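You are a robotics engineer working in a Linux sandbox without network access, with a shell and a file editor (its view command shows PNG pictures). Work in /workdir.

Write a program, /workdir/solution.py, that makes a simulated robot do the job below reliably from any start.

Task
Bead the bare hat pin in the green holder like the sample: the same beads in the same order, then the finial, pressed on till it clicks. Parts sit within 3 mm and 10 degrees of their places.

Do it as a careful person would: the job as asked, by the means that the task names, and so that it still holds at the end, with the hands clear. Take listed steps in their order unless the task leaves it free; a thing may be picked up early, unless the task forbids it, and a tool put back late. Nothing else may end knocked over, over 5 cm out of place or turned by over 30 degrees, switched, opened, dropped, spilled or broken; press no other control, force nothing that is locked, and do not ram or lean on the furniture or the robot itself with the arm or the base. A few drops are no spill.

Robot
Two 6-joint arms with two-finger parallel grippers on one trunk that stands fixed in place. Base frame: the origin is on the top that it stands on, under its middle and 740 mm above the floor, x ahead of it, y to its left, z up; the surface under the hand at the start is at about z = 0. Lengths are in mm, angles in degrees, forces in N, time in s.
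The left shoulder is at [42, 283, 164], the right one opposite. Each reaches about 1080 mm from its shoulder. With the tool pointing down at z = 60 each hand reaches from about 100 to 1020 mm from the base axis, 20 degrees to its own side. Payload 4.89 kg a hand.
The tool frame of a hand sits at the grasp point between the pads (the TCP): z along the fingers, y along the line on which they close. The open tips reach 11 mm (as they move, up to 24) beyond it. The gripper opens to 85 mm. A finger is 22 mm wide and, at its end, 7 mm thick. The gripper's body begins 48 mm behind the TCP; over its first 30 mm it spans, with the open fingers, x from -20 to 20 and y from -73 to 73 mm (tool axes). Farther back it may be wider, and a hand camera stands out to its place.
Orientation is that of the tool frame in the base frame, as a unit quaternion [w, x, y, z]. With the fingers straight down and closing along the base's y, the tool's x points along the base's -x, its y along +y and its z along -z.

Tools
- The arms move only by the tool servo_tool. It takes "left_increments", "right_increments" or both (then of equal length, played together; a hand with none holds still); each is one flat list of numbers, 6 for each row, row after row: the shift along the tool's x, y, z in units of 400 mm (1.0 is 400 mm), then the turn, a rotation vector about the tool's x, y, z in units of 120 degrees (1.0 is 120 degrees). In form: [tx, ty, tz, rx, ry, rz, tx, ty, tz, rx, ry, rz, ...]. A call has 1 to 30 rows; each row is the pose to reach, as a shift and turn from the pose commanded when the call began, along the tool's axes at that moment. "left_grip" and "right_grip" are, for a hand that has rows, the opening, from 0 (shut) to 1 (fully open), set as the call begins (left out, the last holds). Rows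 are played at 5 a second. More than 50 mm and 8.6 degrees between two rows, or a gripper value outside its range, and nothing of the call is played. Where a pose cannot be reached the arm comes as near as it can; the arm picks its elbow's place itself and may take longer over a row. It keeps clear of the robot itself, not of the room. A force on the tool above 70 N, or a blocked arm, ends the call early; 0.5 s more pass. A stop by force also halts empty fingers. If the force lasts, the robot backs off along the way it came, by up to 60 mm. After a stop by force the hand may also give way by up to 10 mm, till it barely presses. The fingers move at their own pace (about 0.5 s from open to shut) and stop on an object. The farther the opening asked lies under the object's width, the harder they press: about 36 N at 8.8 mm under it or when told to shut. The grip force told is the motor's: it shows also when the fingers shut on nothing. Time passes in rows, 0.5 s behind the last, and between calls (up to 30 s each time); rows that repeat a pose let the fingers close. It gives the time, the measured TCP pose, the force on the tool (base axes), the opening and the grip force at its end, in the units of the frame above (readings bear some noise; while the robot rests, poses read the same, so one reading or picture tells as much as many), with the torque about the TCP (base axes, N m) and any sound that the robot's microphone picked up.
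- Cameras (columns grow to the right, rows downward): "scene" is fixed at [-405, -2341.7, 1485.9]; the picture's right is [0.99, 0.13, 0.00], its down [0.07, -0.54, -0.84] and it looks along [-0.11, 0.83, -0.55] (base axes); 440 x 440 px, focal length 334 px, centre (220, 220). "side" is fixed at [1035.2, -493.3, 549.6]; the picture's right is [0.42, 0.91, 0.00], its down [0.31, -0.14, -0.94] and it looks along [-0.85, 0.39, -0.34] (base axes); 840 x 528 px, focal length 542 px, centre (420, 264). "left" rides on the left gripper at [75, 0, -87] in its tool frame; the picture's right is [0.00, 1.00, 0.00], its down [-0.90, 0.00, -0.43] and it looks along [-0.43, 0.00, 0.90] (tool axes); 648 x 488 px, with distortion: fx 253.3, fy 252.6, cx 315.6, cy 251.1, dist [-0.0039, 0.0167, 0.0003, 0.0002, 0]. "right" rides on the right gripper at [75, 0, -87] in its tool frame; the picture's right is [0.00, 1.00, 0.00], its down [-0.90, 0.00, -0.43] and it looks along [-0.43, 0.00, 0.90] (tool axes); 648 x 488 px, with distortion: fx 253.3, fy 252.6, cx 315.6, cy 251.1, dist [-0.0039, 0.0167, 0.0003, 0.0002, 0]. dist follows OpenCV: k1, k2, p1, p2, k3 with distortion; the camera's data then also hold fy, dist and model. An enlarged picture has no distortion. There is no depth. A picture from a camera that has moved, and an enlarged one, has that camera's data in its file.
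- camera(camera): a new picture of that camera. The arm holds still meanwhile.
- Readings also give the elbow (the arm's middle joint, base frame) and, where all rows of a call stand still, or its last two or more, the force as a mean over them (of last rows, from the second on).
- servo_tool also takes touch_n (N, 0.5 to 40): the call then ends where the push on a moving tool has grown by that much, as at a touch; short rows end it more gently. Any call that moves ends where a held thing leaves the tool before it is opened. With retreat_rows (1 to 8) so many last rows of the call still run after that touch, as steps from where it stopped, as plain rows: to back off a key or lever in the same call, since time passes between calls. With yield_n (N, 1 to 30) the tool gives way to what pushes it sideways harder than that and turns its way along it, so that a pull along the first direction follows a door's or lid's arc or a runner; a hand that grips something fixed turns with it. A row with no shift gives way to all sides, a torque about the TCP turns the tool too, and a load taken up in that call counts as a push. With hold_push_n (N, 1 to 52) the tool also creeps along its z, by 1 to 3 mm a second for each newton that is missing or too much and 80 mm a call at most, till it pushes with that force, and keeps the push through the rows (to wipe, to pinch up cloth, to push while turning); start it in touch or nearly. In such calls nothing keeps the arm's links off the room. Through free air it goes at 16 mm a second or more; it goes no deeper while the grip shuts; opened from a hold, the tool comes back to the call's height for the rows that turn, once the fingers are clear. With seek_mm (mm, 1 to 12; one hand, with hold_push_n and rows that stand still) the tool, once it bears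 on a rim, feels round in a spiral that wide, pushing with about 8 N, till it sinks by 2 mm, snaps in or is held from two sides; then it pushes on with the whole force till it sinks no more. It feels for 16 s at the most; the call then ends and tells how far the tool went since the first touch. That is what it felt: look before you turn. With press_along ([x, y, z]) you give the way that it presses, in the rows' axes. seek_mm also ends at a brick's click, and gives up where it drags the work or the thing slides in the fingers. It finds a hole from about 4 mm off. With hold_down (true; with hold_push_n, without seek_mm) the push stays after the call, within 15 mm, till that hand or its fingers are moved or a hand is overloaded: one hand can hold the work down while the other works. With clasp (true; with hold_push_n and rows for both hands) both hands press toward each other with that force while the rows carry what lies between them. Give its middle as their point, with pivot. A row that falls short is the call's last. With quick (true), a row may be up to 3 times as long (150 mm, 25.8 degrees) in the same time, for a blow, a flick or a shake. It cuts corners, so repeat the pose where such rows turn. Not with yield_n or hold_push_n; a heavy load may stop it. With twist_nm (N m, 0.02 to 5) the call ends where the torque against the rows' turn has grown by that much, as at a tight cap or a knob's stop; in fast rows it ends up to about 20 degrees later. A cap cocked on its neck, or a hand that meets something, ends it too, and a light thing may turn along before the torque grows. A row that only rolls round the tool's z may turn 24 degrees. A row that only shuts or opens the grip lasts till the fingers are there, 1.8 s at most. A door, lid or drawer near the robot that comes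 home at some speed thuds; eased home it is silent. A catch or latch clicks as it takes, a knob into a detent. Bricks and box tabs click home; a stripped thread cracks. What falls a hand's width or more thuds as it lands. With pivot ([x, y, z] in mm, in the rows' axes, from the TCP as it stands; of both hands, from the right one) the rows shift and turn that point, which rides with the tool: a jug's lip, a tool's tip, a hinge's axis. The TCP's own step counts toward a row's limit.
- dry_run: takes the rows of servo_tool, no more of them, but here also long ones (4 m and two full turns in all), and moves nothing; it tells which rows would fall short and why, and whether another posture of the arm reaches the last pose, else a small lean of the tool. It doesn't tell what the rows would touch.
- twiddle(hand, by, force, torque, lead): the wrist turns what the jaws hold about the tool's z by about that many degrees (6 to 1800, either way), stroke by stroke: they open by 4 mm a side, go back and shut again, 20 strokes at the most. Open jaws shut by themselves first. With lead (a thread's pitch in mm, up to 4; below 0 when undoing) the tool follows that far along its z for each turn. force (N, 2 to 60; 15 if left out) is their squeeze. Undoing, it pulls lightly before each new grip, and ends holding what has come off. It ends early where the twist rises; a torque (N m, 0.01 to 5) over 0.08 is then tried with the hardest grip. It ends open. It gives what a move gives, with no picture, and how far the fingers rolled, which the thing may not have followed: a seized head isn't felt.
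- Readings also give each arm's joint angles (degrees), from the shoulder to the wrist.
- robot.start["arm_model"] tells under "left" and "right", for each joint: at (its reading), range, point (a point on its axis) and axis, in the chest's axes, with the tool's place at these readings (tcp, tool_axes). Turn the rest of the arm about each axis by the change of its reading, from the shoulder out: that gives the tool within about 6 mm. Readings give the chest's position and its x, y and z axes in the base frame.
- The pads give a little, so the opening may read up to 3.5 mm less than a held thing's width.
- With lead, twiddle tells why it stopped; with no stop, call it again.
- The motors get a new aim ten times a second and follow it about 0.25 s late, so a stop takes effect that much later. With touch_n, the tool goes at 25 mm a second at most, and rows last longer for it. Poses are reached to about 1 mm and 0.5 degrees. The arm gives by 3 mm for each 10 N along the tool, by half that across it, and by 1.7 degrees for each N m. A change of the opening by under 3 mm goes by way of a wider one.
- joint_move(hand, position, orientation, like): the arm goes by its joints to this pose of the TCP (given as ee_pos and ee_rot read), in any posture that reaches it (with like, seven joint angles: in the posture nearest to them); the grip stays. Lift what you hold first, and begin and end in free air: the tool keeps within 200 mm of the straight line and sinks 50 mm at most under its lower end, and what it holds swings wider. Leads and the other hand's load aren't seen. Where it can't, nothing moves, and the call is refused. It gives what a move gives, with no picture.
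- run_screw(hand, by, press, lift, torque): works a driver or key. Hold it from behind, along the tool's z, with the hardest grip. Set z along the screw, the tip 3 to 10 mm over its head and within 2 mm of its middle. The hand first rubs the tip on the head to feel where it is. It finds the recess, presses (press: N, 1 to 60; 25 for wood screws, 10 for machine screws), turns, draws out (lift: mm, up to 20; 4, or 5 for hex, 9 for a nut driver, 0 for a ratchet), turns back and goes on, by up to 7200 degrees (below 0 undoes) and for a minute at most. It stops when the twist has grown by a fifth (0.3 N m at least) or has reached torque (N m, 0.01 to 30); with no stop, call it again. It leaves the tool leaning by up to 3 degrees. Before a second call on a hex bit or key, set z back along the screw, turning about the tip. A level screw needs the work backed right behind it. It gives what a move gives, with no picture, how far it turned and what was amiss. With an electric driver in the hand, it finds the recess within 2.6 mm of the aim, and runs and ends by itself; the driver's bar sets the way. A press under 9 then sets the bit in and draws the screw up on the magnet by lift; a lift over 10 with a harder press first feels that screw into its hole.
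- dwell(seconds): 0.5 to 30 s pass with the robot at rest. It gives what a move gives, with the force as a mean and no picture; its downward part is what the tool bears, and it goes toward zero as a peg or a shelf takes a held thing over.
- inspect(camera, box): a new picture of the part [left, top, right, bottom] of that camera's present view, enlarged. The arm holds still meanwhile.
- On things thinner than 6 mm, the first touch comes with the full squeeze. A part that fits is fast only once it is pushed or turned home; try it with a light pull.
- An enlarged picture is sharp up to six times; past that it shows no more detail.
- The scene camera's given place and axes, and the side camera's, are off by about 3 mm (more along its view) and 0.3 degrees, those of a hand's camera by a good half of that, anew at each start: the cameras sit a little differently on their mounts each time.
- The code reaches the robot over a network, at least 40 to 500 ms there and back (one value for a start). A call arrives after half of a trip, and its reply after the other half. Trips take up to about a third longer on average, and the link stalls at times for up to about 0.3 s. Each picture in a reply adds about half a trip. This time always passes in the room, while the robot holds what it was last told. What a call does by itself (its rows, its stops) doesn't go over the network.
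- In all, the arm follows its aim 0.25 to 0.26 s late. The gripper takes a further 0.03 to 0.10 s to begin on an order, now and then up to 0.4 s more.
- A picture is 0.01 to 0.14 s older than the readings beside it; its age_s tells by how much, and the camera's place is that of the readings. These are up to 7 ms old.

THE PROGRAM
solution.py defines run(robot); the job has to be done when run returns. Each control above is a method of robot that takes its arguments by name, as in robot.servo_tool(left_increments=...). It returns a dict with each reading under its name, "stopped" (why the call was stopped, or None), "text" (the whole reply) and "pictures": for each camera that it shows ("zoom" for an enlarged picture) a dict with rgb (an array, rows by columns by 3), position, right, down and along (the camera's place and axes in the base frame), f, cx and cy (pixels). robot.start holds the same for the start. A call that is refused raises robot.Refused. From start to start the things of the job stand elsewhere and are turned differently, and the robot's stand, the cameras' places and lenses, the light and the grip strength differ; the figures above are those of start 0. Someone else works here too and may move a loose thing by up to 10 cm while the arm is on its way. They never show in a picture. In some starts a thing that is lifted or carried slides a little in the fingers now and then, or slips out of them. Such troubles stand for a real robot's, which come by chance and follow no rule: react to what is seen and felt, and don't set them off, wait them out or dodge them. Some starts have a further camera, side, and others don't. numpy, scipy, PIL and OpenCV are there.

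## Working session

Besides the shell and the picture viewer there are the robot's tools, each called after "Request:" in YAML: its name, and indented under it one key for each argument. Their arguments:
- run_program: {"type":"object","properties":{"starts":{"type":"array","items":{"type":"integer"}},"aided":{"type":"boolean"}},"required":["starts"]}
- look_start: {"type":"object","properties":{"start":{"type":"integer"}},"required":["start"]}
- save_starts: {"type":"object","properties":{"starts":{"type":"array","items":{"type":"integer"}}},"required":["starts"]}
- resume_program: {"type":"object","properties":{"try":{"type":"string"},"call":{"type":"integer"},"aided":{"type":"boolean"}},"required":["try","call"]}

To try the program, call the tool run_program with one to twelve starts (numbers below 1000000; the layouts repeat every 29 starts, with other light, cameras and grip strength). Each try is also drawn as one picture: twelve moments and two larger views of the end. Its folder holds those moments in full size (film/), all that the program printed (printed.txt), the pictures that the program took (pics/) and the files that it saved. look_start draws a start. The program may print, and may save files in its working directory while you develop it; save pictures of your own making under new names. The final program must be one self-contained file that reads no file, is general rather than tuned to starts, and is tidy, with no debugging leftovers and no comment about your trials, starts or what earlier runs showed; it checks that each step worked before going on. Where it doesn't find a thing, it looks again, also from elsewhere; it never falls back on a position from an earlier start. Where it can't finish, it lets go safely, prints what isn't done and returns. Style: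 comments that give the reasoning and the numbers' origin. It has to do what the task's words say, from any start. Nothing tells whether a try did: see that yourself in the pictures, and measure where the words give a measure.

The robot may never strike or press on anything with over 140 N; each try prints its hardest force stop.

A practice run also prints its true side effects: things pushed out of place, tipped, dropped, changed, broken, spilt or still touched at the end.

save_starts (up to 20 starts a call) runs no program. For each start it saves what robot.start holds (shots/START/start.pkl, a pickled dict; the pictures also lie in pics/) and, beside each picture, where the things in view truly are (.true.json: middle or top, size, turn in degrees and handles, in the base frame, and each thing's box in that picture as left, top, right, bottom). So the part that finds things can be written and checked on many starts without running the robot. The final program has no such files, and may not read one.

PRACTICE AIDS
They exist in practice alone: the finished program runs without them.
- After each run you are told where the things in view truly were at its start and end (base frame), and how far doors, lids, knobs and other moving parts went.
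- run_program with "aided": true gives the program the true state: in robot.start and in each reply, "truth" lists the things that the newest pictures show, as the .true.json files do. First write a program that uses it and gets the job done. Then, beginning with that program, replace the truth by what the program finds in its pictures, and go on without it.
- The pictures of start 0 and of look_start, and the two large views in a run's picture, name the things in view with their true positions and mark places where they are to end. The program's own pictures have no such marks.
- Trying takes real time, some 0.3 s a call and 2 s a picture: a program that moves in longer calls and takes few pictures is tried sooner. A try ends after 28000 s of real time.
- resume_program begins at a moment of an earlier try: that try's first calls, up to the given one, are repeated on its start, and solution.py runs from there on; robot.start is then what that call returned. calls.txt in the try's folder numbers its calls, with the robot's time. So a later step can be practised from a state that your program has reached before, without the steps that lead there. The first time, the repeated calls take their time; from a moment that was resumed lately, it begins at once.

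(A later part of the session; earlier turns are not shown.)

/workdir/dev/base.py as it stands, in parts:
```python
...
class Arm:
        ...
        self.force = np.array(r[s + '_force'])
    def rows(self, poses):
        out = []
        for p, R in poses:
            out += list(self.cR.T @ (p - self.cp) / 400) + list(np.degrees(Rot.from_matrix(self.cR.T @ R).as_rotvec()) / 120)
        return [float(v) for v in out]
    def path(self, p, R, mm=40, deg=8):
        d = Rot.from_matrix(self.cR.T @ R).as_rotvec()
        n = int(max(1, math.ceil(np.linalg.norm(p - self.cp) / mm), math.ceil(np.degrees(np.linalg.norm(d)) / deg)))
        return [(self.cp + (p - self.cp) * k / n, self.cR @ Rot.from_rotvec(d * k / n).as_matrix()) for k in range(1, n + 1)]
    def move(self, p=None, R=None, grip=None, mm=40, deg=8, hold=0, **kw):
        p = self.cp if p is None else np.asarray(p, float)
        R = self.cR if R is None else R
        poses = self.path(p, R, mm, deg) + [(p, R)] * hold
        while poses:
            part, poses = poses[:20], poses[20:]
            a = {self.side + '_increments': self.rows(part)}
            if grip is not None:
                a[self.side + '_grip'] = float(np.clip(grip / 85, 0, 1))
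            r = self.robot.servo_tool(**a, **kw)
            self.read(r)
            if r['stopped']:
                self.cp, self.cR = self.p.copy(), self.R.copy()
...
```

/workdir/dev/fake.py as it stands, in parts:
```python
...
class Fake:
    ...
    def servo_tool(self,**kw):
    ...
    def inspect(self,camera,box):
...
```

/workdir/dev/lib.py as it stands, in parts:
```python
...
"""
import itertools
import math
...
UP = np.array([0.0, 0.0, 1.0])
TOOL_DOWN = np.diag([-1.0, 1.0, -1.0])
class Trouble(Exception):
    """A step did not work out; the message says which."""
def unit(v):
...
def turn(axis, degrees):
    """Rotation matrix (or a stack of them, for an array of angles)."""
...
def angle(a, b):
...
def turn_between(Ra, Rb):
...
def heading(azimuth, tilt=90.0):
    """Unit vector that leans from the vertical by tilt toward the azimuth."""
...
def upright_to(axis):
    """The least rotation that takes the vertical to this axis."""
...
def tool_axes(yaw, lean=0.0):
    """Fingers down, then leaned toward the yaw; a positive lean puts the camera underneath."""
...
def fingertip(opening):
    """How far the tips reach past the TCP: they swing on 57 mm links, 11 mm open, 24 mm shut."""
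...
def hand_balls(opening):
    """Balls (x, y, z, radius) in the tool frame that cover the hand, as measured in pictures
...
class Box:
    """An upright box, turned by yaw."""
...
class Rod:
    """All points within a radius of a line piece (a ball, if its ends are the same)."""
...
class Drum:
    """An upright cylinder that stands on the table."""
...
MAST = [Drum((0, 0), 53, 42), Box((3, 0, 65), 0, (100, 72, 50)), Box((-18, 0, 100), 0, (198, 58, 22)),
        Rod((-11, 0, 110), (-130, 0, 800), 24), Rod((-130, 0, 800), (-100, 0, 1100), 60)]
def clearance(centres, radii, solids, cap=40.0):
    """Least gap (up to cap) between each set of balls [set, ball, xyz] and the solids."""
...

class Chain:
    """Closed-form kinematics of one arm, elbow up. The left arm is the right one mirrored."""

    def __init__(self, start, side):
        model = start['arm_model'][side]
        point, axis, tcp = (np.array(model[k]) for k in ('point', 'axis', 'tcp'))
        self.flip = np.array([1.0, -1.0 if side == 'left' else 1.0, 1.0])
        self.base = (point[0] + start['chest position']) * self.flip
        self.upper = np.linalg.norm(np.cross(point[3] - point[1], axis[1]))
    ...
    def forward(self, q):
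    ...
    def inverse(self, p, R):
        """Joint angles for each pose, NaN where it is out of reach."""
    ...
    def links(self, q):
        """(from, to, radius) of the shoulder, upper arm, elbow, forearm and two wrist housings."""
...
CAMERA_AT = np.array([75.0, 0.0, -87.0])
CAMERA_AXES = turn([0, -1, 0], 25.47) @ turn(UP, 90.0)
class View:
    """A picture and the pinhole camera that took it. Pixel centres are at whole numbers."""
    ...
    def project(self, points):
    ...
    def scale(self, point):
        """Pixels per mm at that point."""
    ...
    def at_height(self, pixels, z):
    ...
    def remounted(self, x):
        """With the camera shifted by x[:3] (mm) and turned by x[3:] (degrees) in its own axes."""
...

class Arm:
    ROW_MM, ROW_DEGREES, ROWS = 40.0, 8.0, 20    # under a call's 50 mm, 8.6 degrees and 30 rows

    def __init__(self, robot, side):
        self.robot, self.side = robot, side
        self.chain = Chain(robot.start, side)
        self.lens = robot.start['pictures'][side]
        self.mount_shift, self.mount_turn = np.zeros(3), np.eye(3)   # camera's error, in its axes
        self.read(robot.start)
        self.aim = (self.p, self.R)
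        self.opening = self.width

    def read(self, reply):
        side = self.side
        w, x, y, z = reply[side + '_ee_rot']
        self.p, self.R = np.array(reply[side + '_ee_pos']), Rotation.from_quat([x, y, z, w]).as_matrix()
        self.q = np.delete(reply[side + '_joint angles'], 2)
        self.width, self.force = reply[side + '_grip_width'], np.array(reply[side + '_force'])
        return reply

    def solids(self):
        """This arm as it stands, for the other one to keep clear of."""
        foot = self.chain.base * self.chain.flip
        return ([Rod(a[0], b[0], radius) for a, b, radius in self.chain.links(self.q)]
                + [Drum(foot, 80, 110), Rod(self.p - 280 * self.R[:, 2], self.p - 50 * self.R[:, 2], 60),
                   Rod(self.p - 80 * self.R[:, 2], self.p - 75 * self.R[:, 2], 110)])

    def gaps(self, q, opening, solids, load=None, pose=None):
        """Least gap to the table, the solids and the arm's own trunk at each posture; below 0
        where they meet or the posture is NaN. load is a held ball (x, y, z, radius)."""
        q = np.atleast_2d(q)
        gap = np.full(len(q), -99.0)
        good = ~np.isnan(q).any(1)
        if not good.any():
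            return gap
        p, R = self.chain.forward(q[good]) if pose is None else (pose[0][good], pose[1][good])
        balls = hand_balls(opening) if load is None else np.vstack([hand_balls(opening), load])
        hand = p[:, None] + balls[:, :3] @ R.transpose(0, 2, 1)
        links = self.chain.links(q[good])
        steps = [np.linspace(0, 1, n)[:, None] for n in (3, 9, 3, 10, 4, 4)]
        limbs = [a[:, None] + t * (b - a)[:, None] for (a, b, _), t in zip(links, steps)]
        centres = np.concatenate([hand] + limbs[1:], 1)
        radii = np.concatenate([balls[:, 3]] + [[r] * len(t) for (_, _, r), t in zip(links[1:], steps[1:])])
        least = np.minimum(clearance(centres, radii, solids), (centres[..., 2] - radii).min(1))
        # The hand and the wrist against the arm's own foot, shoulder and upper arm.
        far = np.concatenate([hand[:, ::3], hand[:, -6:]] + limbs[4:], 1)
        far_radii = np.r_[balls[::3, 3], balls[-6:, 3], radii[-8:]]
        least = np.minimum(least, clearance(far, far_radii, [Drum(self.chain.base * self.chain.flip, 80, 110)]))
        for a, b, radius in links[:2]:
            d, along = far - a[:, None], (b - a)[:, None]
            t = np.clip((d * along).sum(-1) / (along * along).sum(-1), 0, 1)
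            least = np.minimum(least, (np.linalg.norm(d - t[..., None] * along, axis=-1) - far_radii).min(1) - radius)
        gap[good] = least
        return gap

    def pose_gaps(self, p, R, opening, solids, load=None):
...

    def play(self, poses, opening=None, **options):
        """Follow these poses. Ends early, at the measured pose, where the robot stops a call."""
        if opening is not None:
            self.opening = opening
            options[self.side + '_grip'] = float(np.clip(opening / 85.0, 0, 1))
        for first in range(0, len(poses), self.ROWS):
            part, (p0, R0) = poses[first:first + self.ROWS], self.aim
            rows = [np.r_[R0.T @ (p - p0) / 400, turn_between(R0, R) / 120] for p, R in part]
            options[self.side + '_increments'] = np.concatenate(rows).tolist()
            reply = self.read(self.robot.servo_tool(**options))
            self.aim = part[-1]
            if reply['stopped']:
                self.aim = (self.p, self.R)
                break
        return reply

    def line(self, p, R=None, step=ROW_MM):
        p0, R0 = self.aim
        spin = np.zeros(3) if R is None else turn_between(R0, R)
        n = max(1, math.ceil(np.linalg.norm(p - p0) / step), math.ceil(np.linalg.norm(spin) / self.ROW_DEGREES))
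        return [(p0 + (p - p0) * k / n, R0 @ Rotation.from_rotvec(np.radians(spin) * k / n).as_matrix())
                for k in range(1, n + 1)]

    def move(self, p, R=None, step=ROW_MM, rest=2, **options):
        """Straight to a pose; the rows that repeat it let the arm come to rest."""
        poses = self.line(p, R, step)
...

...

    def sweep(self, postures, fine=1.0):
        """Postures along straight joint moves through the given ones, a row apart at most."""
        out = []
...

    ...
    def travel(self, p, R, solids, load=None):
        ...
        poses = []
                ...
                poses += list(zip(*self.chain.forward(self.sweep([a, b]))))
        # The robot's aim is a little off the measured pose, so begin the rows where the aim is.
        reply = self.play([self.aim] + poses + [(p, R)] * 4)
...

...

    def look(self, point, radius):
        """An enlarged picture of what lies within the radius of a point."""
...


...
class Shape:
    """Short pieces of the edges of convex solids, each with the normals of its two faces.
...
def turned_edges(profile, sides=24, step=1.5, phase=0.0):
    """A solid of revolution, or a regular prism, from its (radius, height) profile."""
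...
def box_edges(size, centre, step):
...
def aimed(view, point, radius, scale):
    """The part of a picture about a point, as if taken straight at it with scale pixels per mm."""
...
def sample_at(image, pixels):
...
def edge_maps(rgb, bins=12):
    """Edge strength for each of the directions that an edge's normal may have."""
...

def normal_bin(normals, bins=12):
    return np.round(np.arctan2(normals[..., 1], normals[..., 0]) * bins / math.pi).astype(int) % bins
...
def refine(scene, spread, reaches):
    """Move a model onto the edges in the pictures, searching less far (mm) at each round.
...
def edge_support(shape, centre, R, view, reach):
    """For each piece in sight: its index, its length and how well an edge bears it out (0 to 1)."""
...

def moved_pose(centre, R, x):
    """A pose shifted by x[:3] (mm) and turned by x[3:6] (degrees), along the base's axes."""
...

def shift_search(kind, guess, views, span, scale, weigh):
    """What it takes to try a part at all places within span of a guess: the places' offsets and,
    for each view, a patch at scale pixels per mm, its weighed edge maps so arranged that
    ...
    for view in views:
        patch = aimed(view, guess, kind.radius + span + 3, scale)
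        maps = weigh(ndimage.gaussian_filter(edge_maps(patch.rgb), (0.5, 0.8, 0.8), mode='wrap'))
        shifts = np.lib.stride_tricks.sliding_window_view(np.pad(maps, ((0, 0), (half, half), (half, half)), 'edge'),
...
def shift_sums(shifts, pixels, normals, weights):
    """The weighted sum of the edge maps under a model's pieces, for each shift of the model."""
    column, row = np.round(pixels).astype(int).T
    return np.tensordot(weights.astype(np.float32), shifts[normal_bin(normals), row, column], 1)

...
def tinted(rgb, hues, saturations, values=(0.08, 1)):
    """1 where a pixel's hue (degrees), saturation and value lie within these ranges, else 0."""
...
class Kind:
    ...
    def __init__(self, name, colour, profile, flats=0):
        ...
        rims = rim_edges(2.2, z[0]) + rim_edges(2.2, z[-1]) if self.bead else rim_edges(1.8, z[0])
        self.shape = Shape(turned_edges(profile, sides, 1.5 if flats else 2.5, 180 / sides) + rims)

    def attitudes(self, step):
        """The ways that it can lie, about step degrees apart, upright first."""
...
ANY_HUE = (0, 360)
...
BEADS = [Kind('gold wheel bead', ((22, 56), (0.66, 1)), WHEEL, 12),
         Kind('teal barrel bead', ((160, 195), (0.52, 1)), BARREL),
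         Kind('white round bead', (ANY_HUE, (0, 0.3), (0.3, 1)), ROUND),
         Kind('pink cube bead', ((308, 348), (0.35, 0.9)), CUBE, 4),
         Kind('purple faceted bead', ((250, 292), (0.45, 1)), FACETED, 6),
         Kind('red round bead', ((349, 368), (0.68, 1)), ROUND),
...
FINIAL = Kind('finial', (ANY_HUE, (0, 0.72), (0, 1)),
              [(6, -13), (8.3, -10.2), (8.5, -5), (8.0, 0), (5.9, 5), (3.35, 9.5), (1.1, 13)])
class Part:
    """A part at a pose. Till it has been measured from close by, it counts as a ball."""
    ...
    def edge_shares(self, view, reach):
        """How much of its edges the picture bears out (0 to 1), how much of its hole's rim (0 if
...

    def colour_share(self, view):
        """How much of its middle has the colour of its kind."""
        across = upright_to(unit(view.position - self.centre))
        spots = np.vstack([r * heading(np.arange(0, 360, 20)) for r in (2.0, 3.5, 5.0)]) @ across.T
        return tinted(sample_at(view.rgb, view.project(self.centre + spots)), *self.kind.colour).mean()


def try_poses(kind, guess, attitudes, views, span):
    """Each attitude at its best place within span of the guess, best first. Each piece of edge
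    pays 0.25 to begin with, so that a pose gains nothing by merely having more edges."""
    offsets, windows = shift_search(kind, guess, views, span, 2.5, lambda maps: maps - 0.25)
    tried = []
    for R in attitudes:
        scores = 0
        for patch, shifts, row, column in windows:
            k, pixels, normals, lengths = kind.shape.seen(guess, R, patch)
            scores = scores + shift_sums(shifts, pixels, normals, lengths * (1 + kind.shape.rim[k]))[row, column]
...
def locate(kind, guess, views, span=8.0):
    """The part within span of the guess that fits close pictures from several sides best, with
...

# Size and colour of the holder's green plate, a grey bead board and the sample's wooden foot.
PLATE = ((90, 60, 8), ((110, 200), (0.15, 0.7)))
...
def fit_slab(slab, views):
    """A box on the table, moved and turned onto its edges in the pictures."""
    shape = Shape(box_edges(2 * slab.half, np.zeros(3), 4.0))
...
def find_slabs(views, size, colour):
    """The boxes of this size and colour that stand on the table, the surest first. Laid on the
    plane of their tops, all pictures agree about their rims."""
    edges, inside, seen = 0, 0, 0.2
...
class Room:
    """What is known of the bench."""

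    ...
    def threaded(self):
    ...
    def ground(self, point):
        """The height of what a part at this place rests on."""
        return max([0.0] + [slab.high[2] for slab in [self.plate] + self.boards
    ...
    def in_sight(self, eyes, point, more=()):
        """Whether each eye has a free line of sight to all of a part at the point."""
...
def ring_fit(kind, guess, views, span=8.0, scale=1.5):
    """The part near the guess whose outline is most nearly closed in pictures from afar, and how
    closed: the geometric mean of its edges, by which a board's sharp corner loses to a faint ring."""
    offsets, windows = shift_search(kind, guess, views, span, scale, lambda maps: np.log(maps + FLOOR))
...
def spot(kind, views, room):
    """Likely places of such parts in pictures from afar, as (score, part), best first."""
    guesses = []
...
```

View /tmp/m.png

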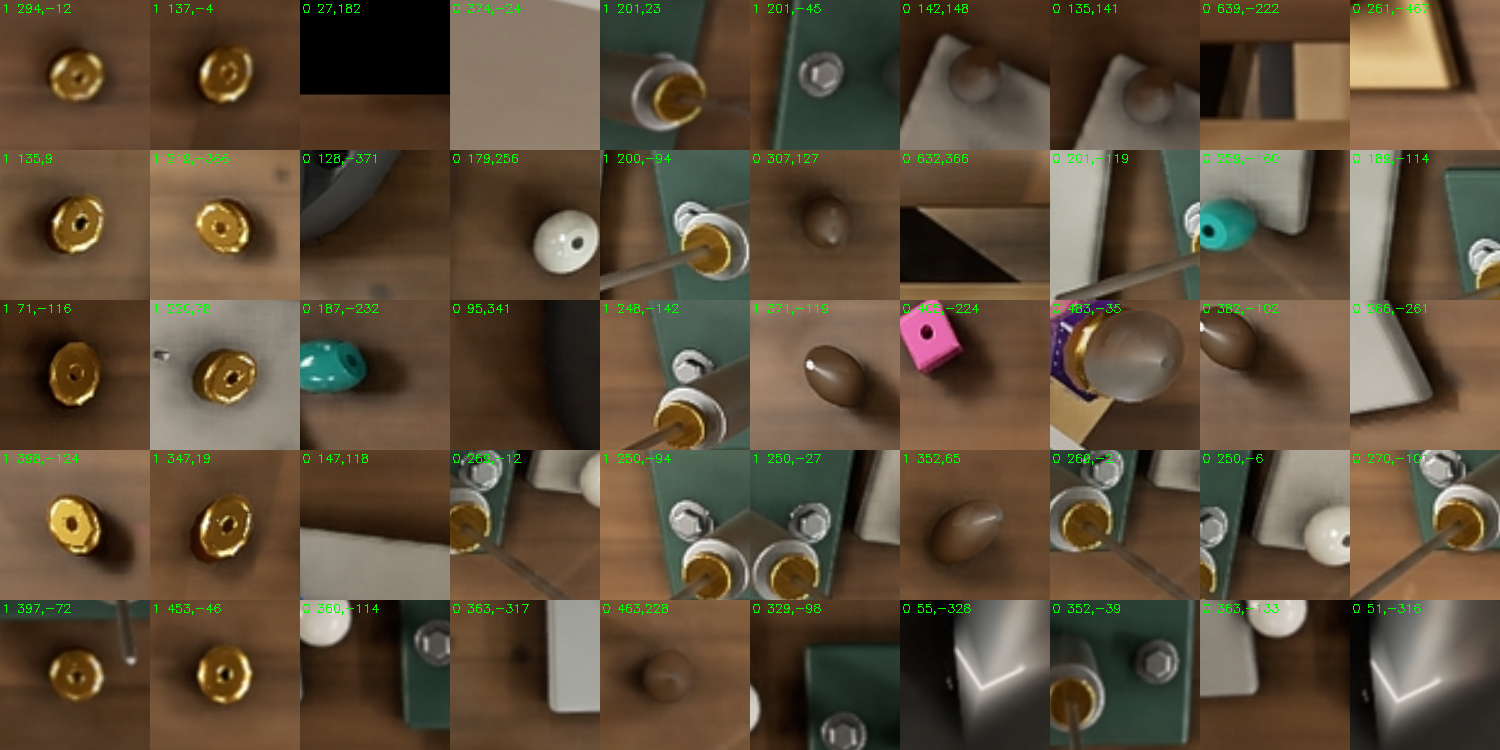

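```bash
cd /workdir && python3 - <<'E'
s=open('dev/p1_arm.py').read()
# sight lines
s=s.replace('''class Chain:''','''def in_sight(eyes, point, solids, margin=10.0):
    """Whether each eye sees all that lies within the margin of a point."""
    ways = np.reshape(eyes, (-1, 3)) - point
    steps = np.minimum(np.arange(14, 400, 8.0), np.linalg.norm(ways, axis=1, keepdims=True))
    return clearance(point + steps[..., None] * unit(ways)[:, None], 0, solids, margin + 1) > margin


class Chain:''')
a=s.index('class Arm:'); b=s.index('    def gaps(self')
s=s[:a]+'''class Arm:
    ROW_MM, ROW_DEGREES, ROWS = 40.0, 8.0, 28    # under a call's 50 mm, 8.6 degrees and 30 rows

    def __init__(self, robot, side):
        self.robot, self.side = robot, side
        self.chain = Chain(robot.start, side)
        self.foot = Drum(self.chain.base * self.chain.flip, 80, 110)
        self.lens = robot.start['pictures'][side]
        self.mount = np.zeros(6)      # how the camera sits, against the robot's data: see View.remounted
        self.tip = None               # where this arm's readings put the pin's tip
        self.clicked = False
        self.read(robot.start)
        self.aim = (self.p, self.R)   # the commanded pose, from which a call's rows count

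    def read(self, reply):
        side = self.side
        w, x, y, z = reply[side + '_ee_rot']
        self.p, self.R = np.array(reply[side + '_ee_pos']), Rotation.from_quat([x, y, z, w]).as_matrix()
        self.q = np.delete(reply[side + '_joint angles'], 2)
        self.width, self.force = reply[side + '_grip_width'], np.array(reply[side + '_force'])
        self.clicked |= any(word in str(reply.get('heard')) for word in ('snap', 'click'))
        return reply

    def solids(self, q):
        """This arm in a posture, for the other one to keep clear of."""
        (p,), (R,) = self.chain.forward(q)
        return ([Rod(a[0], b[0], radius) for a, b, radius in self.chain.links(q)]
                + [self.foot, Rod(p - 280 * R[:, 2], p - 50 * R[:, 2], 60), Rod(p - 80 * R[:, 2], p - 75 * R[:, 2], 110)])

'''+s[b:]
s=s.replace("[Drum(self.chain.base * self.chain.flip, 80, 110)]))","[self.foot]))")
a=s.index('    def play(self'); b=s.index('    def line(self')
s=s[:a]+'''    def rows(self, poses):
        p0, R0 = self.aim
        rows = [np.r_[R0.T @ (p - p0) / 400, turn_between(R0, R) / 120] for p, R in poses]
        return {self.side + '_increments': np.concatenate(rows).tolist()}

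    def play(self, poses, **options):
        """Follow these poses. Returns why the robot ended a call early, or None."""
        for first in range(0, len(poses), self.ROWS):
            part = poses[first:first + self.ROWS]
            stopped = self.read(self.robot.servo_tool(**self.rows(part), **options))['stopped']
            p, R = part[-1]
            short = np.linalg.norm(self.p - p) > 2.5 or np.linalg.norm(turn_between(R, self.R)) > 1.5
            if stopped or (short and np.linalg.norm(self.force) < 3):
                self.aim = (self.p, self.R)
                return stopped or 'it fell short'
            # The joints come to rest in steps worth 0.4 mm at the tool, anew at each move, so
            # chasing one reading does harm. A tenth of each is enough to keep the aim true.
            self.aim = (p, R) if short else moved_pose(p, R, 0.1 * np.r_[self.p - p, R @ turn_between(R, self.R)])
        return None

'''+s[b:]
a=s.index('    def move(self'); b=s.index('    def sweep(self')
s=s[:a]+'''    def move(self, p, R=None, step=ROW_MM, **options):
        """Straight to a pose; the rows that repeat it let the arm come to rest."""
        poses = self.line(p, R, step)
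        return self.play(poses + poses[-1:] * 2, **options)

    def feel(self, p, force, step=4.0):
        """Straight toward a place till the push grows by this force. True if it got there."""
        p0, R0 = self.aim
        stopped = self.move(p, step=step, touch_n=force)
        if stopped and 'line' in stopped:       # the robot's aim stays on the line after a touch
            self.aim = (p0 + unit(p - p0) * (unit(p - p0) @ (self.p - p0)), R0)
        return not stopped

    def grip(self, opening):
        self.play([self.aim] * 4, **{self.side + '_grip': min(opening / 85.0, 1.0)})

    def reaches(self, poses):
        """Whether the robot, which keeps its own distance from itself, would follow these poses."""
        return 'short' not in self.robot.dry_run(**self.rows(poses))['text']

'''+s[b:]
a=s.index("        # The robot's aim is a little off"); b=s.index('    def look(self')
s=s[:a]+'''        stopped = self.play([self.aim] + poses + [(p, R)] * 3)
        if stopped:
            raise Trouble(f'the {self.side} arm did not reach its pose ({stopped})')
        return True

    def camera_at(self, p, R):
        return View(p + R @ CAMERA_AT, R @ CAMERA_AXES, *(self.lens[k] for k in ('f', 'cx', 'cy'))).remounted(self.mount)

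    def enlarge(self, box):
        """An enlarged picture (it has no distortion), with the camera's mount error taken out."""
        picture = self.robot.inspect(camera=self.side, box=[int(round(v)) for v in box])['pictures']['zoom']
        axes = Rotation.from_matrix(np.stack([picture[k] for k in ('right', 'down', 'along')], 1)).as_matrix()
        # The picture's own data tell the tool's pose at that moment, and to more places.
        self.R = axes @ CAMERA_AXES.T
        self.p = picture['position'] - self.R @ CAMERA_AT
        view = View(np.array(picture['position']), axes, picture['f'], picture['cx'] - 0.5, picture['cy'] - 0.5,
                    np.asarray(picture['rgb'], np.uint8))
        keep(self, view)  #DBG
        return view.remounted(self.mount)

'''+s[b:]
open('dev/p1_arm.py','w').write(s)

s=open('dev/p2_vision.py').read()
a=s.index('def moved_pose'); b=s.index('def shift_search')
mp=s[a:b]; s=s[:a]+s[b:]
s=s.replace('''        maps = weigh(ndimage.gaussian_filter(edge_maps(patch.rgb), (0.5, 0.8, 0.8), mode='wrap'))''','''        maps = weigh(blurred(edge_maps(patch.rgb), 0.8))''')
s=s.replace('''def normal_bin''','''def blurred(maps, pixels):
    """Edge maps that forgive a little in place and in direction."""
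    maps = np.array([cv2.GaussianBlur(layer, (0, 0), pixels) for layer in maps])
    return 0.8 * maps + 0.1 * (np.roll(maps, 1, 0) + np.roll(maps, -1, 0))


def normal_bin''')
s=s.replace("def shift_search(kind, guess, views,","def shift_search(radius, guess, views,").replace("kind.radius + span + 3","radius + span + 3").replace("to try a part at all places","to try a thing of this radius at all places")
s=s.replace("    return np.tensordot(weights.astype(np.float32), shifts[normal_bin(normals), row, column], 1)","    return np.einsum('i,ijk', weights.astype(np.float32), shifts[normal_bin(normals), row, column])")
open('dev/p2_vision.py','w').write(s)
s=open('dev/p0_head.py').read().rstrip()+'\n\n\n'+mp.rstrip()+'\n'
open('dev/p0_head.py','w').write(s)

s=open('dev/p3_parts.py').read()
s=s.replace("shift_search(kind, guess,","shift_search(kind.radius, guess,")
s=s.replace('''        scores = 0
        for patch, shifts, row, column in windows:
            k, pixels''','''        scores = -0.05 * np.linalg.norm(offsets, axis=1)     # of equals, the nearest
        for patch, shifts, row, column in windows:
            k, pixels''')
a=s.index('    def colour_share'); b=s.index('def try_poses')
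s=s[:a]+'''    def colour_share(self, view):
        """How much of its middle has the colour of its kind."""
        return colour_share(self.kind, view, self.centre, 5.0)


def colour_share(kind, view, point, radius):
    across = upright_to(unit(view.position - point))
    spots = np.vstack([radius * r * heading(np.arange(0, 360, 20)) for r in (0.4, 0.7, 1.0)]) @ across.T
    return tinted(sample_at(view.rgb, view.project(point + spots)), *kind.colour).mean()


'''+s[b:]
s+='''

def in_fingers(expected, closing, view):
    """The held part as one picture shows it, and its share of edges. It can have slid between
    the pads and rolled about the line on which they close; its size tells how far off it is."""
    kind = expected.kind
    spins = np.arange(0, 30, 10.0) if kind.flats > 6 else np.zeros(1)      # the pads square up bigger flats
    attitudes = np.concatenate([turn(closing, roll) @ expected.R @ turn(UP, spins)
                                for roll in (0, -10, 10, -20, 20, -30, 30, -45, 45, -60, 60)])
    patch, fits = aimed(view, expected.centre, kind.radius + 13, 10.0), []
    axes = np.stack([np.cross(closing, expected.R[:, 2]), closing, expected.R[:, 2]], 1)
    for start in [expected] + try_poses(kind, expected.centre, attitudes, [view], 9.0)[:2]:
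        def pose(x):
            return moved_pose(start.centre, start.R, np.r_[axes @ x[:3], axes @ x[3:]])

        x = refine(lambda x: [(kind.shape, *pose(x), patch)], (DEPTH_SPREAD, 1, DEPTH_SPREAD, 2, 10, 8), (1.3, 1.0, 0.7, 0.5, 0.3, 0.2))
        part = Part(kind, *pose(x), measured=True)
        edges, _, length = part.edge_shares(patch, 0.2)
        fits.append((length, part, edges))
    return max(fits, key=lambda fit: fit[0])[1:]

DEPTH_SPREAD = 3.0

def bead_on_pin(view, base):
    """The kind of bead that rests on this point of an upright pin, or None."""
    toward, scores = unit((view.position - base) * [1, 1, 0]), []
    for kind in BEADS:
        centre = base + kind.height / 2 * UP
        flank = [centre + 0.47 * kind.width * toward + z * kind.height * UP for z in (-0.15, 0.15)]
        colour = np.mean([colour_share(kind, view, point, 2.5) for point in flank])
        edges = 0.0
        if colour > 0.3 and base[2] + kind.height < FINIAL_SEAT + 2:
            spins = turn(UP, np.arange(0, 360 / (kind.flats or 360), 7.5))
            edges = try_poses(kind, centre, spins, [view], 2.5)[0].edge_shares(view, 0.6)[0]
        scores.append(colour * edges)
    note('   on pin', base[2], np.round(scores, 2))  #DBG
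    return BEADS[np.argmax(scores)] if max(scores) > 0.2 else None


# Heights on a pin in its stand, measured in pictures: the stopper's top, on which the beads
# rest, the tip, and the lower end of a finial that has snapped on.
STOPPER, TIP, FINIAL_SEAT = 89.5, 187.0, 179.0
# The last 7 mm of the 3 mm pin. Its cone ends in a flat 1.2 mm wide.
PIN_END = Shape([piece for piece in turned_edges([(1.48, -7), (1.48, -2.3), (0.6, 0)], 16, 0.8) if piece[2] > -6.99])


def find_tip(view, guess, span):
    """Where a picture shows the pin's tip (at the guess's distance), and its share of edges."""
    offsets, ((patch, shifts, row, column),) = shift_search(6.0, guess, [view], span, 6.0, np.sqrt)
    _, pixels, normals, lengths = PIN_END.seen(guess, np.eye(3), patch)
    # The shaft's sides fit anywhere along it. The flat end catches the light, and so settles that.
    grey = np.log(patch.rgb.mean(2) + 20)
    glint = cv2.GaussianBlur(grey, (0, 0), 2.2) - cv2.GaussianBlur(grey, (0, 0), 6.0)
    scores = (shift_sums(shifts, pixels, normals, lengths / lengths.sum())[row, column]
              + np.clip(sample_at(glint, patch.project(guess + offsets)), -0.15, 0.15))
    start = guess + offsets[scores.argmax()] @ patch.axes[:, :2] @ patch.axes[:, :2].T
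    start = view.position + (guess + offsets[scores.argmax()] - view.position) * np.linalg.norm(guess - view.position) / np.linalg.norm(guess + offsets[scores.argmax()] - view.position)
    patch = aimed(view, start, 10, 10.0)
    x = refine(lambda x: [(PIN_END, start + patch.axes[:, :2] @ x, np.eye(3), patch)], (1, 1), (0.4, 0.3, 0.2))
    tip = start + patch.axes[:, :2] @ x
    _, lengths, support = edge_support(PIN_END, tip, np.eye(3), patch, 0.25)
    return tip, lengths @ support / lengths.sum()
'''
s=s.replace("    start = guess + offsets[scores.argmax()] @ patch.axes[:, :2] @ patch.axes[:, :2].T\n","")
s=s.replace("    start = view.position + (guess + offsets[scores.argmax()] - view.position) * np.linalg.norm(guess - view.position) / np.linalg.norm(guess + offsets[scores.argmax()] - view.position)\n","    start = view.position + unit(guess + offsets[scores.argmax()] - view.position) * np.linalg.norm(guess - view.position)\n")
open('dev/p3_parts.py','w').write(s)
E
cat > dev/p4_room.py <<'E'


# ---------------------------------------------------------------------------------------------
# The bench: what stands on it, and finding that in pictures from above
# ---------------------------------------------------------------------------------------------

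# The workplace is the bench between and ahead of the arms. What lies beyond it is not looked at
# and is kept clear of: trays beside the arms, tall displays farther out and ahead.
WORKPLACE = Box((290, -15, 0), 0, (720, 900, 100))
BEYOND = ([Box((150, y, 22), 0, (700, 800, 45)) for y in (-868, 868)]
          + [Box((700, y, 165), 0, (700, 800, 330)) for y in (-900, 900)] + [Box((1040, 0, 165), 0, (600, 1200, 330))])
PITCH = 2.0
GRID = np.stack(np.meshgrid(np.arange(-80, 700, PITCH), np.arange(-500, 460, PITCH), [0.0], indexing='ij'), -1)[:, :, 0]

# Size and colour of the holder's green plate, a grey bead board and the sample's wooden foot.
PLATE = ((90, 60, 8), ((110, 200), (0.15, 0.7)))
BOARD = ((170, 120, 10), (ANY_HUE, (0, 0.25), (0.25, 1)))
FOOT = ((110, 60, 40), ((28, 52), (0.25, 0.72), (0.4, 1)))


def fit_slab(slab, views):
    """A box on the table, moved and turned onto its edges in the pictures."""
    shape = Shape(box_edges(2 * slab.half, np.zeros(3), 4.0))
    near = [view for view in views if view.inside(view.project(slab.centre), -30)]
    x = refine(lambda x: [(shape, slab.centre + [x[0], x[1], 0], turn(UP, slab.yaw + x[2]), view) for view in near],
               (4, 4, 3), (6, 4, 3, 2)) if near else np.zeros(3)
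    return Box(slab.centre + [x[0], x[1], 0], slab.yaw + x[2], 2 * slab.half)


def find_slabs(views, size, colour):
    """The boxes of this size and colour that stand on the table, the surest first. Laid on the
    plane of their tops, all pictures agree about their rims."""
    edges, inside, seen = 0, 0, 0.2
    for view in views:
        pixels = view.project(GRID + size[2] * UP)
        flat = sample_at(cv2.GaussianBlur(view.rgb, (0, 0), 1), pixels)
        here = view.inside(pixels, 4).astype(np.float32)
        edges, inside, seen = edges + edge_maps(flat) ** 2 * here, inside + tinted(flat, *colour) * here, seen + here
    edges, inside = blurred(edges / seen, 1.0), inside / seen
    reach = math.ceil(math.hypot(*size[:2]) / 2 / PITCH) + 1
    about = PITCH * np.stack(np.mgrid[-reach:reach + 1, -reach:reach + 1], -1)
    yaws, scores = np.arange(0.0, 180, 4), []
    for yaw in yaws:
        axes = turn(UP, yaw)[:2, :2]
        beyond = np.abs(about @ axes) - np.divide(size[:2], 2)
        layers = [(edges[normal_bin(axes[::-1, k])], (np.abs(beyond[..., k]) <= PITCH / 2) & (beyond[..., 1 - k] < 0))
                  for k in (0, 1)] + [(inside, beyond.max(-1) < 0)]
        ends, sides, filled = (np.maximum(cv2.filter2D(layer, -1, (mask / mask.sum()).astype(np.float32)), 0)
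                               for layer, mask in layers)
        scores.append(np.sqrt(ends * sides) * filled)
    best, best_yaw, found = np.max(scores, 0), yaws[np.argmax(scores, 0)], []
    while best.max() > 0.18:        # a real one scores 0.3 to 0.75, wood grain and stains up to 0.12
        k = np.unravel_index(best.argmax(), best.shape)
        found.append(fit_slab(Box(GRID[k] + size[2] / 2 * UP, best_yaw[k], size), views))
        note('   slab', size, found[-1].centre, round(found[-1].yaw), round(best[k], 2))  #DBG
        best[found[-1].distance(GRID) < size[1] / 2 - 10] = 0
    return found


def facing(foot, views):
    """The sample's foot, turned so that its y points back to the card."""
    card = Shape(box_edges(np.array([80, 1, 190]), np.array([0, 26, 115]), 4.0))

    def support(box):
        seen = [edge_support(card, box.centre, box.R, view, 2.0) for view in views]
        return sum(lengths @ share for _, lengths, share in seen)

    return max((Box(foot.centre, foot.yaw + half, 2 * foot.half) for half in (0, 180)), key=support)


class Room:
    """What is known of the bench."""

    def __init__(self, arms):
        self.bases = [arm.foot for arm in arms]
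        self.plate = self.foot = self.tip = None
        self.boards, self.parts, self.stack = [], [], []

    def on_pin(self, z):
        return np.r_[self.tip[:2], z + self.tip[2] - TIP]

    def stack_top(self):
        return STOPPER + sum(kind.height for kind in self.stack)

    def pin(self):
        """The holder's post, and the pin with what is on it."""
        tops = STOPPER + np.cumsum([kind.height for kind in self.stack])
        return ([Drum(self.tip, 10, 81), Drum(self.tip, 7, STOPPER), Drum(self.tip, 1.5, self.tip[2])]
                + [Drum(self.tip, kind.profile[:, 0].max(), self.on_pin(z)[2] + (0 if kind.bead else 2))
                   for kind, z in zip(self.stack, tops)])

    def sample(self):
        """Its foot, its pin, and its card: 80 wide, 230 high and 26 behind the pin."""
        foot = self.foot
        return [foot, Drum(foot.centre, 12, 206), Box(foot.centre + foot.R @ [0, 26, 95], foot.yaw, (82, 6, 232))]

    def tall(self):
        return MAST + self.bases + self.pin() + self.sample()

    def bolts(self, height=15):
        return [Drum(self.plate.centre + self.plate.R @ [x, 0, 0], 7.5, height) for x in (-32, 32)]

    def solids(self, without=None):
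        if self.tip is None:        # nothing on the workplace is higher than the sample's card
            return MAST + BEYOND + [Box((450, 0, 120), 0, (560, 440, 240)), Box((550, 0, 120), 0, (460, 1000, 240))]
        solids = MAST + BEYOND + self.pin() + self.sample() + [self.plate] + self.bolts()
        for board in self.boards:   # five pegs stand on it; allow for them either way round
            pegs = itertools.product((-56, -28, 0, 28, 56), (-30, 30), [0])
            solids += [board] + [Drum(board.centre + board.R @ peg, 2, 17) for peg in pegs]
        return solids + [part for part in self.parts if part is not without]

    def ground(self, point):
        """The height of what a part at this place rests on."""
        return max([0.0] + [slab.high[2] for slab in [self.plate] + self.boards
                            if slab.distance(np.r_[point[:2], 1]) < 0])

    def put(self, part):
        """Note a part, in place of what was taken to be there."""
        self.parts = [other for other in self.parts if np.linalg.norm(other.centre - part.centre) > 11] + [part]


def ring_fit(kind, guess, views):
    """The part near the guess whose outline is most nearly closed in pictures from afar, and how
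    closed: the geometric mean of its edges, by which a board's sharp corner loses to a faint ring."""
    offsets, windows = shift_search(kind.radius, guess, views, 8.0, 1.5, lambda maps: np.log(maps + 0.02))
    best = (-np.inf, None)
    for R in kind.rough_attitudes:
        scores = 0
        for patch, shifts, row, column in windows:
            _, pixels, normals, lengths = kind.shape.seen(guess, R, patch, creases=False)
            scores = scores + shift_sums(shifts, pixels, normals, lengths / lengths.sum())[row, column] / len(views)
        scores[guess[2] + offsets[:, 2] + (kind.corners @ R[2]).min() < -2.5] = -99     # sunk in the table
        if scores.max() > best[0]:
            best = (scores.max(), Part(kind, guess + offsets[scores.argmax()], R))
    return math.exp(best[0]), best[1]


def spot(kind, views, room, taken):
    """Likely places of such parts in pictures from afar, as (score, part), best first."""
    guesses = []
    for view in views:
        if view.blobs is None:      # where edges of all directions gather, unlike along grain or a rim
            view.blobs = np.exp(np.log(blurred(edge_maps(view.rgb), 6.0) + 0.01).mean(0))
        chance = view.blobs * cv2.GaussianBlur(tinted(view.rgb, *kind.colour), (0, 0), 4) ** 2
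        for row, column in np.argwhere((chance == cv2.dilate(chance, np.ones((13, 13)))) & (chance > 0.015)):
            point = view.at_height((column, row), 19.0)       # the ray meets a part on a board first
            point = point if room.ground(point) else view.at_height((column, row), 9.0)
            if WORKPLACE.distance(point) < 0:
                guesses.append((chance[row, column], point, view))
    tall = room.tall()
    taken = tall + room.bolts(40) + taken
    found, tried = [], []
    for _, point, view in sorted(guesses, key=lambda guess: -guess[0]):
        if len(tried) == (80 if kind is FINIAL else 20):
            break
        if any(np.linalg.norm(point - other) < 7 for other in tried) or clearance(point[None, None], 0, taken)[0] < 2:
            continue
        free = in_sight([v.position for v in views], point, tall)
        near = [v for v, ok in zip(views, free) if ok and (v is view or v.inside(v.project(point), 16))]
        if view in near:
            tried.append(point)
            score, part = ring_fit(kind, point, near[:4])
            if clearance(part.centre[None, None], 0, taken)[0] > 3:
                found.append((score * np.mean([part.colour_share(v) for v in near]), part))
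    found.sort(key=lambda f: -f[0])
    return [f for k, f in enumerate(found) if all(np.linalg.norm(f[1].centre - g[1].centre) > 12 for g in found[:k])]
E
python3 - <<'E'
s=open('/workdir/dev/p3_parts.py').read()
s=s.replace("180 / sides) + rims)\n","180 / sides) + rims)\n        self.rough_attitudes = self.attitudes(45.0)[:None if flats in (4, 6) else None]\n").replace("[:None if flats in (4, 6) else None]","")
open('/workdir/dev/p3_parts.py','w').write(s)
E
cat > dev/p5_grasp.py <<'E'


# ---------------------------------------------------------------------------------------------
# Choosing how to hold a part, and how to bring it over the pin
# ---------------------------------------------------------------------------------------------

APPROACH = 45.0     # the hand comes in straight over this much, along its fingers
LIFT = 8.0          # and first lifts a part by this much: a peg is 6 mm long

Grasp = collections.namedtuple('Grasp', 'cost p R opening width')


def grasp_options(part, to_thread):
    """Poses of the hand about a part, as arrays in the order of Grasp's fields. To be threaded,
    it must be held across its hole."""
    kind, axis = part.kind, part.R[:, 2]
    if kind.flats or axis[2] > 0.99:
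        first = part.R[:, 0]
    else:
        first = unit(np.cross(UP, axis))
    count = kind.flats or 24
    sides = [(y, kind.width) for y in turn(axis, np.arange(count) * 360.0 / count) @ first]
    if kind.bead and not to_thread:
        sides += [(axis, kind.height), (-axis, kind.height)]
    sides = [(y, width) for y, width in sides if abs(y[2]) < 0.65]
    if not sides:
        return None
    # The pads are 22 wide. A leaning hand, or one beside something, grips near their corner.
    k, lean, off_middle, depth, spare = (grid.ravel() for grid in np.meshgrid(
        range(len(sides)), (0.0, -15, 15, -30, 30, -42, 42, -52, 52, -62, 62), (0.0, -3, 3, -5.5, 5.5, -7.5, 7.5),
        (2.8, 3.7, 4.7, 5.7, 6.7, 7.7), (10.0, 4.0)))
    y, width = np.array([y for y, _ in sides])[k], np.array([width for _, width in sides])[k]
    R = Rotation.from_rotvec(np.radians(lean)[:, None] * y)
    z = R.apply(unit(y[:, 2:] * y - UP))
    R = np.stack([np.cross(y, z), y, z], -1)
    reach = np.array([fingertip(w) for _, w in sides])[k] - depth
    p = part.centre + kind.waist * axis - off_middle[:, None] * R[..., 0] - reach[:, None] * z
    inset = np.minimum(depth, 11 - np.abs(off_middle))
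    cost = (0.12 * np.maximum(7 - inset, 0) ** 1.5 + 0.02 * np.abs(off_middle) + 0.008 * np.abs(lean)
            + 2 * np.abs(y[:, 2]) + 0.7 * (spare < 5))
    if to_thread:
        # Over the pin, the hand leans by the angle between the hole and its fingers. The camera
        # should then be on top, where it looks along the hole rather than across it.
        over = np.degrees(np.arctan2(R[..., 0] @ axis, -z @ axis))
        over = (over + 60) % 180 - 60 if kind.bead else over
        cost = np.where((over > -46) & (over < 96), cost + 0.005 * np.abs(over - 10) + 0.02 * np.maximum(-over, 0), np.inf)
    return cost, p, R, width + spare, width


def plan_grasps(arm, part, solids, to_thread):
    """Grasps in which the arm touches nothing else on its way in and out, best first."""
    options = grasp_options(part, to_thread)
    if options is None:
        return
    cost, p, R, opening, width = options
    floor = max(part.centre[2] + (part.kind.corners @ part.R[2]).min(), 0.0)
    close = [solid for solid in solids if solid.distance(part.centre) < 70]
    beside = [solid for solid in close if solid.high[2] > floor + 2]
    # The fingertips alone rule out most. They keep 1 mm from all things, and more where they can.
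    for wide, shut in set(zip(opening, width)):
        balls = np.vstack([hand_balls(w)[hand_balls(w)[:, 2] > 8] for w in (wide, shut)])
        k = np.flatnonzero((opening == wide) & (width == shut) & np.isfinite(cost))
        low = (p[k, 2:] + R[k, 2] @ balls[:, :3].T - balls[:, 3]).min(1) < floor + 1.0
        cost[k[low]], k = np.inf, k[~low]
        centres = p[k, None] + balls[:, :3] @ R[k].transpose(0, 2, 1)
        gap = clearance(centres, balls[:, 3], beside, 6.0)
        cost[k] = np.where(gap < 1.0, np.inf, cost[k] + 0.03 * (6 - gap) ** 2)
    q = arm.chain.inverse(p, R)
    cost += 0.002 * np.nan_to_num(np.abs(q - arm.q).max(1), nan=np.inf, posinf=np.inf)
    order = np.argsort(cost)[:np.isfinite(cost).sum()]
    # Per heading of the hand a few will do, as the rest of the arm cares little for the others.
    tries = collections.Counter()
    way = [(0, 0), (5, 0), (12, 0), (25, 0), (APPROACH, 0), (0, LIFT), (20, LIFT), (APPROACH, LIFT)]
    for k in order:
        tries[R[k].tobytes()] += 1
        if tries[R[k].tobytes()] > 4:
            continue
        places = [p[k] - back * R[k][:, 2] + up * UP for back, up in way]
        if arm.pose_gaps(places, R[k], opening[k], solids).min() > 0.7:
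            yield Grasp(cost[k], p[k], R[k], opening[k], width[k])


def upended(centre, R, kind, pose):
    """A part's middle and the hole's upper end, in the frame of the tool at a pose."""
    p, tool = pose
    axis = tool.T @ R[:, 2]
    return tool.T @ (centre - p), -axis if kind.bead and axis @ [0.5, 0, -0.87] < 0 else axis


def plan_threading(arm, room, kind, middle, axis, solids, yaws=np.arange(-180.0, 180, 15)):
    """For a part held so (in the tool frame): orientations of the tool that set its hole upright
    over the pin, best first, each with the lowest height to which it can bring the part's middle."""
    level = upright_to(TOOL_DOWN @ axis).T @ TOOL_DOWN
    seat = (room.stack_top() + 1.0 if kind.bead else FINIAL_SEAT - 0.5) + kind.height / 2
    heights = np.r_[np.arange(TIP + kind.height / 2 + 24, seat, -4.0), seat]
    plans = []
    for R in turn(UP, yaws) @ level:
        places = [room.on_pin(z) - R @ middle for z in heights]
        gaps = arm.pose_gaps(places, R, kind.width + 10, solids)
        reached = np.cumprod(gaps > 1.5).astype(bool)
        lowest = heights[reached][-1] if reached.any() else np.inf
        # A bead that is 10 mm down the pin slides the rest of the way by itself.
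        if lowest <= (max(seat, TIP - 10 + kind.height / 2) if kind.bead else seat):
            q = arm.chain.inverse(places[0], R)[0]
            room_above = arm.pose_gaps(places[0] + 20 * UP, R, kind.width + 10, solids)[0]
            plans.append((0.03 * (lowest - seat) + 0.1 * max(25 - room_above, 0) + 0.004 * np.abs(q - arm.q).max()
                          + 0.01 * max(abs(q[5]) - 130, 0), R, lowest))
    return [plan[1:] for plan in sorted(plans, key=lambda plan: plan[0])]


def standoff(arm, room, kind, middle, R, solids):
    """The nearest place of the tool over the pin from which the camera sees its tip beside the
    held part, between or ahead of the fingers."""
    ahead = unit(np.cross(R[:, 1], UP))
    steps = sorted(itertools.product((7, 14, 21, 28, 35), (0, -8, 8, -16, 16, -24, 24)), key=lambda s: s[0] + abs(s[1]))
    for up, aside in steps:
        centre = room.tip + (kind.height / 2 + up) * UP + aside * ahead
        p = centre - R @ middle
        eye = arm.camera_at(p, R).position
        hidden = np.linalg.norm(np.cross(centre - eye, unit(room.tip - eye))) < kind.radius + 3
        if not hidden and arm.pose_gaps(p, R, kind.width, solids)[0] > 5:
            return p
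    return None
E
cat > dev/p6_job.py <<'E'


# ---------------------------------------------------------------------------------------------
# The job
# ---------------------------------------------------------------------------------------------

# The idle arm stands folded up and faces back, which turns its shoulder away from the workplace.
PARKED = np.array([-160.0, 0, 35, 35, 90, 0])


class Job:
    def __init__(self, robot):
        self.arms = [Arm(robot, 'right'), Arm(robot, 'left')]
        self.arm = self.arms[0]
        self.room = Room(self.arms)
        self.order = None       # the sample's beads, from the bottom up
        self.leads = {}         # for each kind, places at which one may lie, likeliest first
        self.held = None        # (kind, middle, R in the tool frame, the grasp)
        self.failed = []        # grasps that did not work
        self.searches = 0

    # -- Moving and looking ---------------------------------------------------------------------

    def other(self, arm):
        return self.arms[arm is self.arms[0]]

    def solids(self, arm=None, without=None):
        """What the working arm has to keep clear of, or another arm once it is the working one."""
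        other = self.other(arm or self.arm)
        return self.room.solids(without) + other.solids(PARKED if other is self.arm else other.q)

    def travel(self, p, R):
        load = np.r_[self.held[1], self.held[0].radius] if self.held else None
        return self.arm.travel(p, R, self.solids(), load)

    def park(self):
        (p,), (R,) = self.arm.chain.forward(PARKED)
        if np.linalg.norm(self.arm.p - p) > 5 and not self.travel(p, R):
            raise Trouble(f'the {self.arm.side} arm has no free way to stand back')

    def use(self, arm):
        """Make this the working arm."""
        if arm is not self.arm:
            self.park()
            self.arm = arm
            self.room.tip = self.room.tip if arm.tip is None else arm.tip
        if arm.tip is None and self.room.tip is not None:
            self.calibrate()

    def viewpoints(self, arm, point, directions, distances, hiders):
        """Poses of an arm that show a point from one of these directions, the handiest first."""
        grid = list(itertools.product(np.reshape(directions, (-1, 3)), distances))
        eyes = point + np.array([direction * distance for direction, distance in grid])
        eyes = eyes[in_sight(eyes, point, hiders + self.other(arm).solids(PARKED))]
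        R = np.concatenate([tool_axes(np.arange(-180.0, 180, 20), lean) for lean in (-25.0, 0.0, 20.0, 40.0)])
        d = np.einsum('ei,rij->erj', point - eyes, R @ CAMERA_AXES)
        # In the upper middle of the picture, which the fingers leave free.
        e, r = np.nonzero((np.abs(d[..., 0]) < 0.45 * d[..., 2]) & (d[..., 1] > -0.6 * d[..., 2]) & (d[..., 1] < 0))
        p, R = eyes[e] - R[r] @ CAMERA_AT, R[r]
        q = arm.chain.inverse(p, R)
        cost = np.abs(q - arm.q).max(1) + 0.5 * np.linalg.norm(eyes[e] - point, axis=1)
        order, solids = np.argsort(cost)[:np.isfinite(cost).sum()], self.solids(arm)
        for first in range(0, len(order), 100):
            k = order[first:first + 100]
            yield from ((p[i], R[i]) for i in k[arm.gaps(q[k], arm.width, solids) > 20])

    def view(self, point, radius, directions, distances, hiders=None):
        """A picture of what lies about a point, from one of these directions; None if there is none."""
        hiders = self.room.tall() if hiders is None else hiders
        for p, R in itertools.islice(self.viewpoints(self.arm, point, directions, distances, hiders), 0, 12, 3):
            if self.travel(p, R):
                return self.arm.look(point, radius)
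        return None

    # -- Getting to know the bench --------------------------------------------------------------

    def overview(self, shift=0.0):
        """Eight pictures of the workplace, from four stations well above the sample's card."""
        views, R = [], tool_axes(0.0)
        mirror = 1 if self.arm.side == 'right' else -1
        for x, y, ahead, across in ((450, -190, 0, (-320, 30)), (165, -190, -20, (-320, 30)),
                                    (165, 70, -20, (220, -180)), (450, 70, 0, (220, -180))):
            eye = np.array([x + shift, mirror * y + shift, 440.0])
            if self.travel(eye - R @ CAMERA_AT, R):
                views += [self.arm.look(np.array([x + ahead, mirror * v, 0.0]), 200) for v in across]
        return views

    def survey(self):
        """Find the holder, the sample, the boards and the loose parts."""
        room, views = self.room, []
        for arm, shift in itertools.product(self.arms, (0.0, 60.0)):
            self.arm = self.other(arm)
            self.use(arm)
            views = self.overview(shift) + (views if shift else [])
            plates, feet = (find_slabs(views, *slab) if views else [] for slab in (PLATE, FOOT))
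            if plates and feet:
                break
        else:
            raise Trouble('the green holder and the sample were not both found')
        room.plate, room.foot, room.boards = plates[0], facing(feet[0], views), find_slabs(views, *BOARD)
        room.tip = np.r_[room.plate.centre[:2], TIP]
        self.calibrate()
        views = [view.remounted(self.arm.mount) for view in views]
        room.plate, room.foot, *room.boards = (fit_slab(slab, views) for slab in [room.plate, room.foot] + room.boards)
        self.take_stock(views, BEADS + [FINIAL])

    def calibrate(self):
        """A camera sits up to 4 mm from where the robot says, and a hole has 0.7 mm to spare. So
        look at the pin's tip from all sides, and solve for both the tip and the camera's seat."""
        arm, room, sights = self.arm, self.room, []
        spread = np.array([2, 2, 2, 0.2, 0.2, 0.2, 4, 4, 1.5])
        # Yaw and lean of the hand, the tip's place in the picture (as tangents) and its distance.
        stations = ((100, 0, 0, 0, 165), (50, 35, 0, -0.6, 130), (20, 10, 0, -0.1, 300), (0, 0, 0, 0, 165),
                    (-30, 0, 0.55, -0.2, 150), (-70, 10, -0.55, -0.3, 150), (-110, 0, 0, 0, 165), (-150, 20, 0, -0.3, 165))
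        for extra in (0, 25):
            for yaw, lean, right, down, distance in stations:
                R = tool_axes(yaw + extra + np.array([0.0, -15, 15, -30, 30, -50, 50]), float(lean))
                p = room.tip - R @ (CAMERA_AT + CAMERA_AXES @ unit([right, down, 1]) * (distance + extra))
                free = (arm.pose_gaps(p, R, arm.width, self.solids()) > 18) & in_sight(p + R @ CAMERA_AT, room.tip, room.sample())
                if free.any() and self.travel(p[free][0], R[free][0]):
                    view = arm.look(room.tip, 20)
                    seen, share = find_tip(view, room.tip, 10.0)
                    note('   tip', yaw, seen - room.tip, round(share, 2))  #DBG
                    if share > 0.4:
                        sights.append((view, view.project(seen)))

            def misses(x):
                return np.array([(view.remounted(x[:6]).project(room.tip + x[6:]) - pixel) / view.scale(room.tip)
                                 for view, pixel in sights]).reshape(-1, 2)

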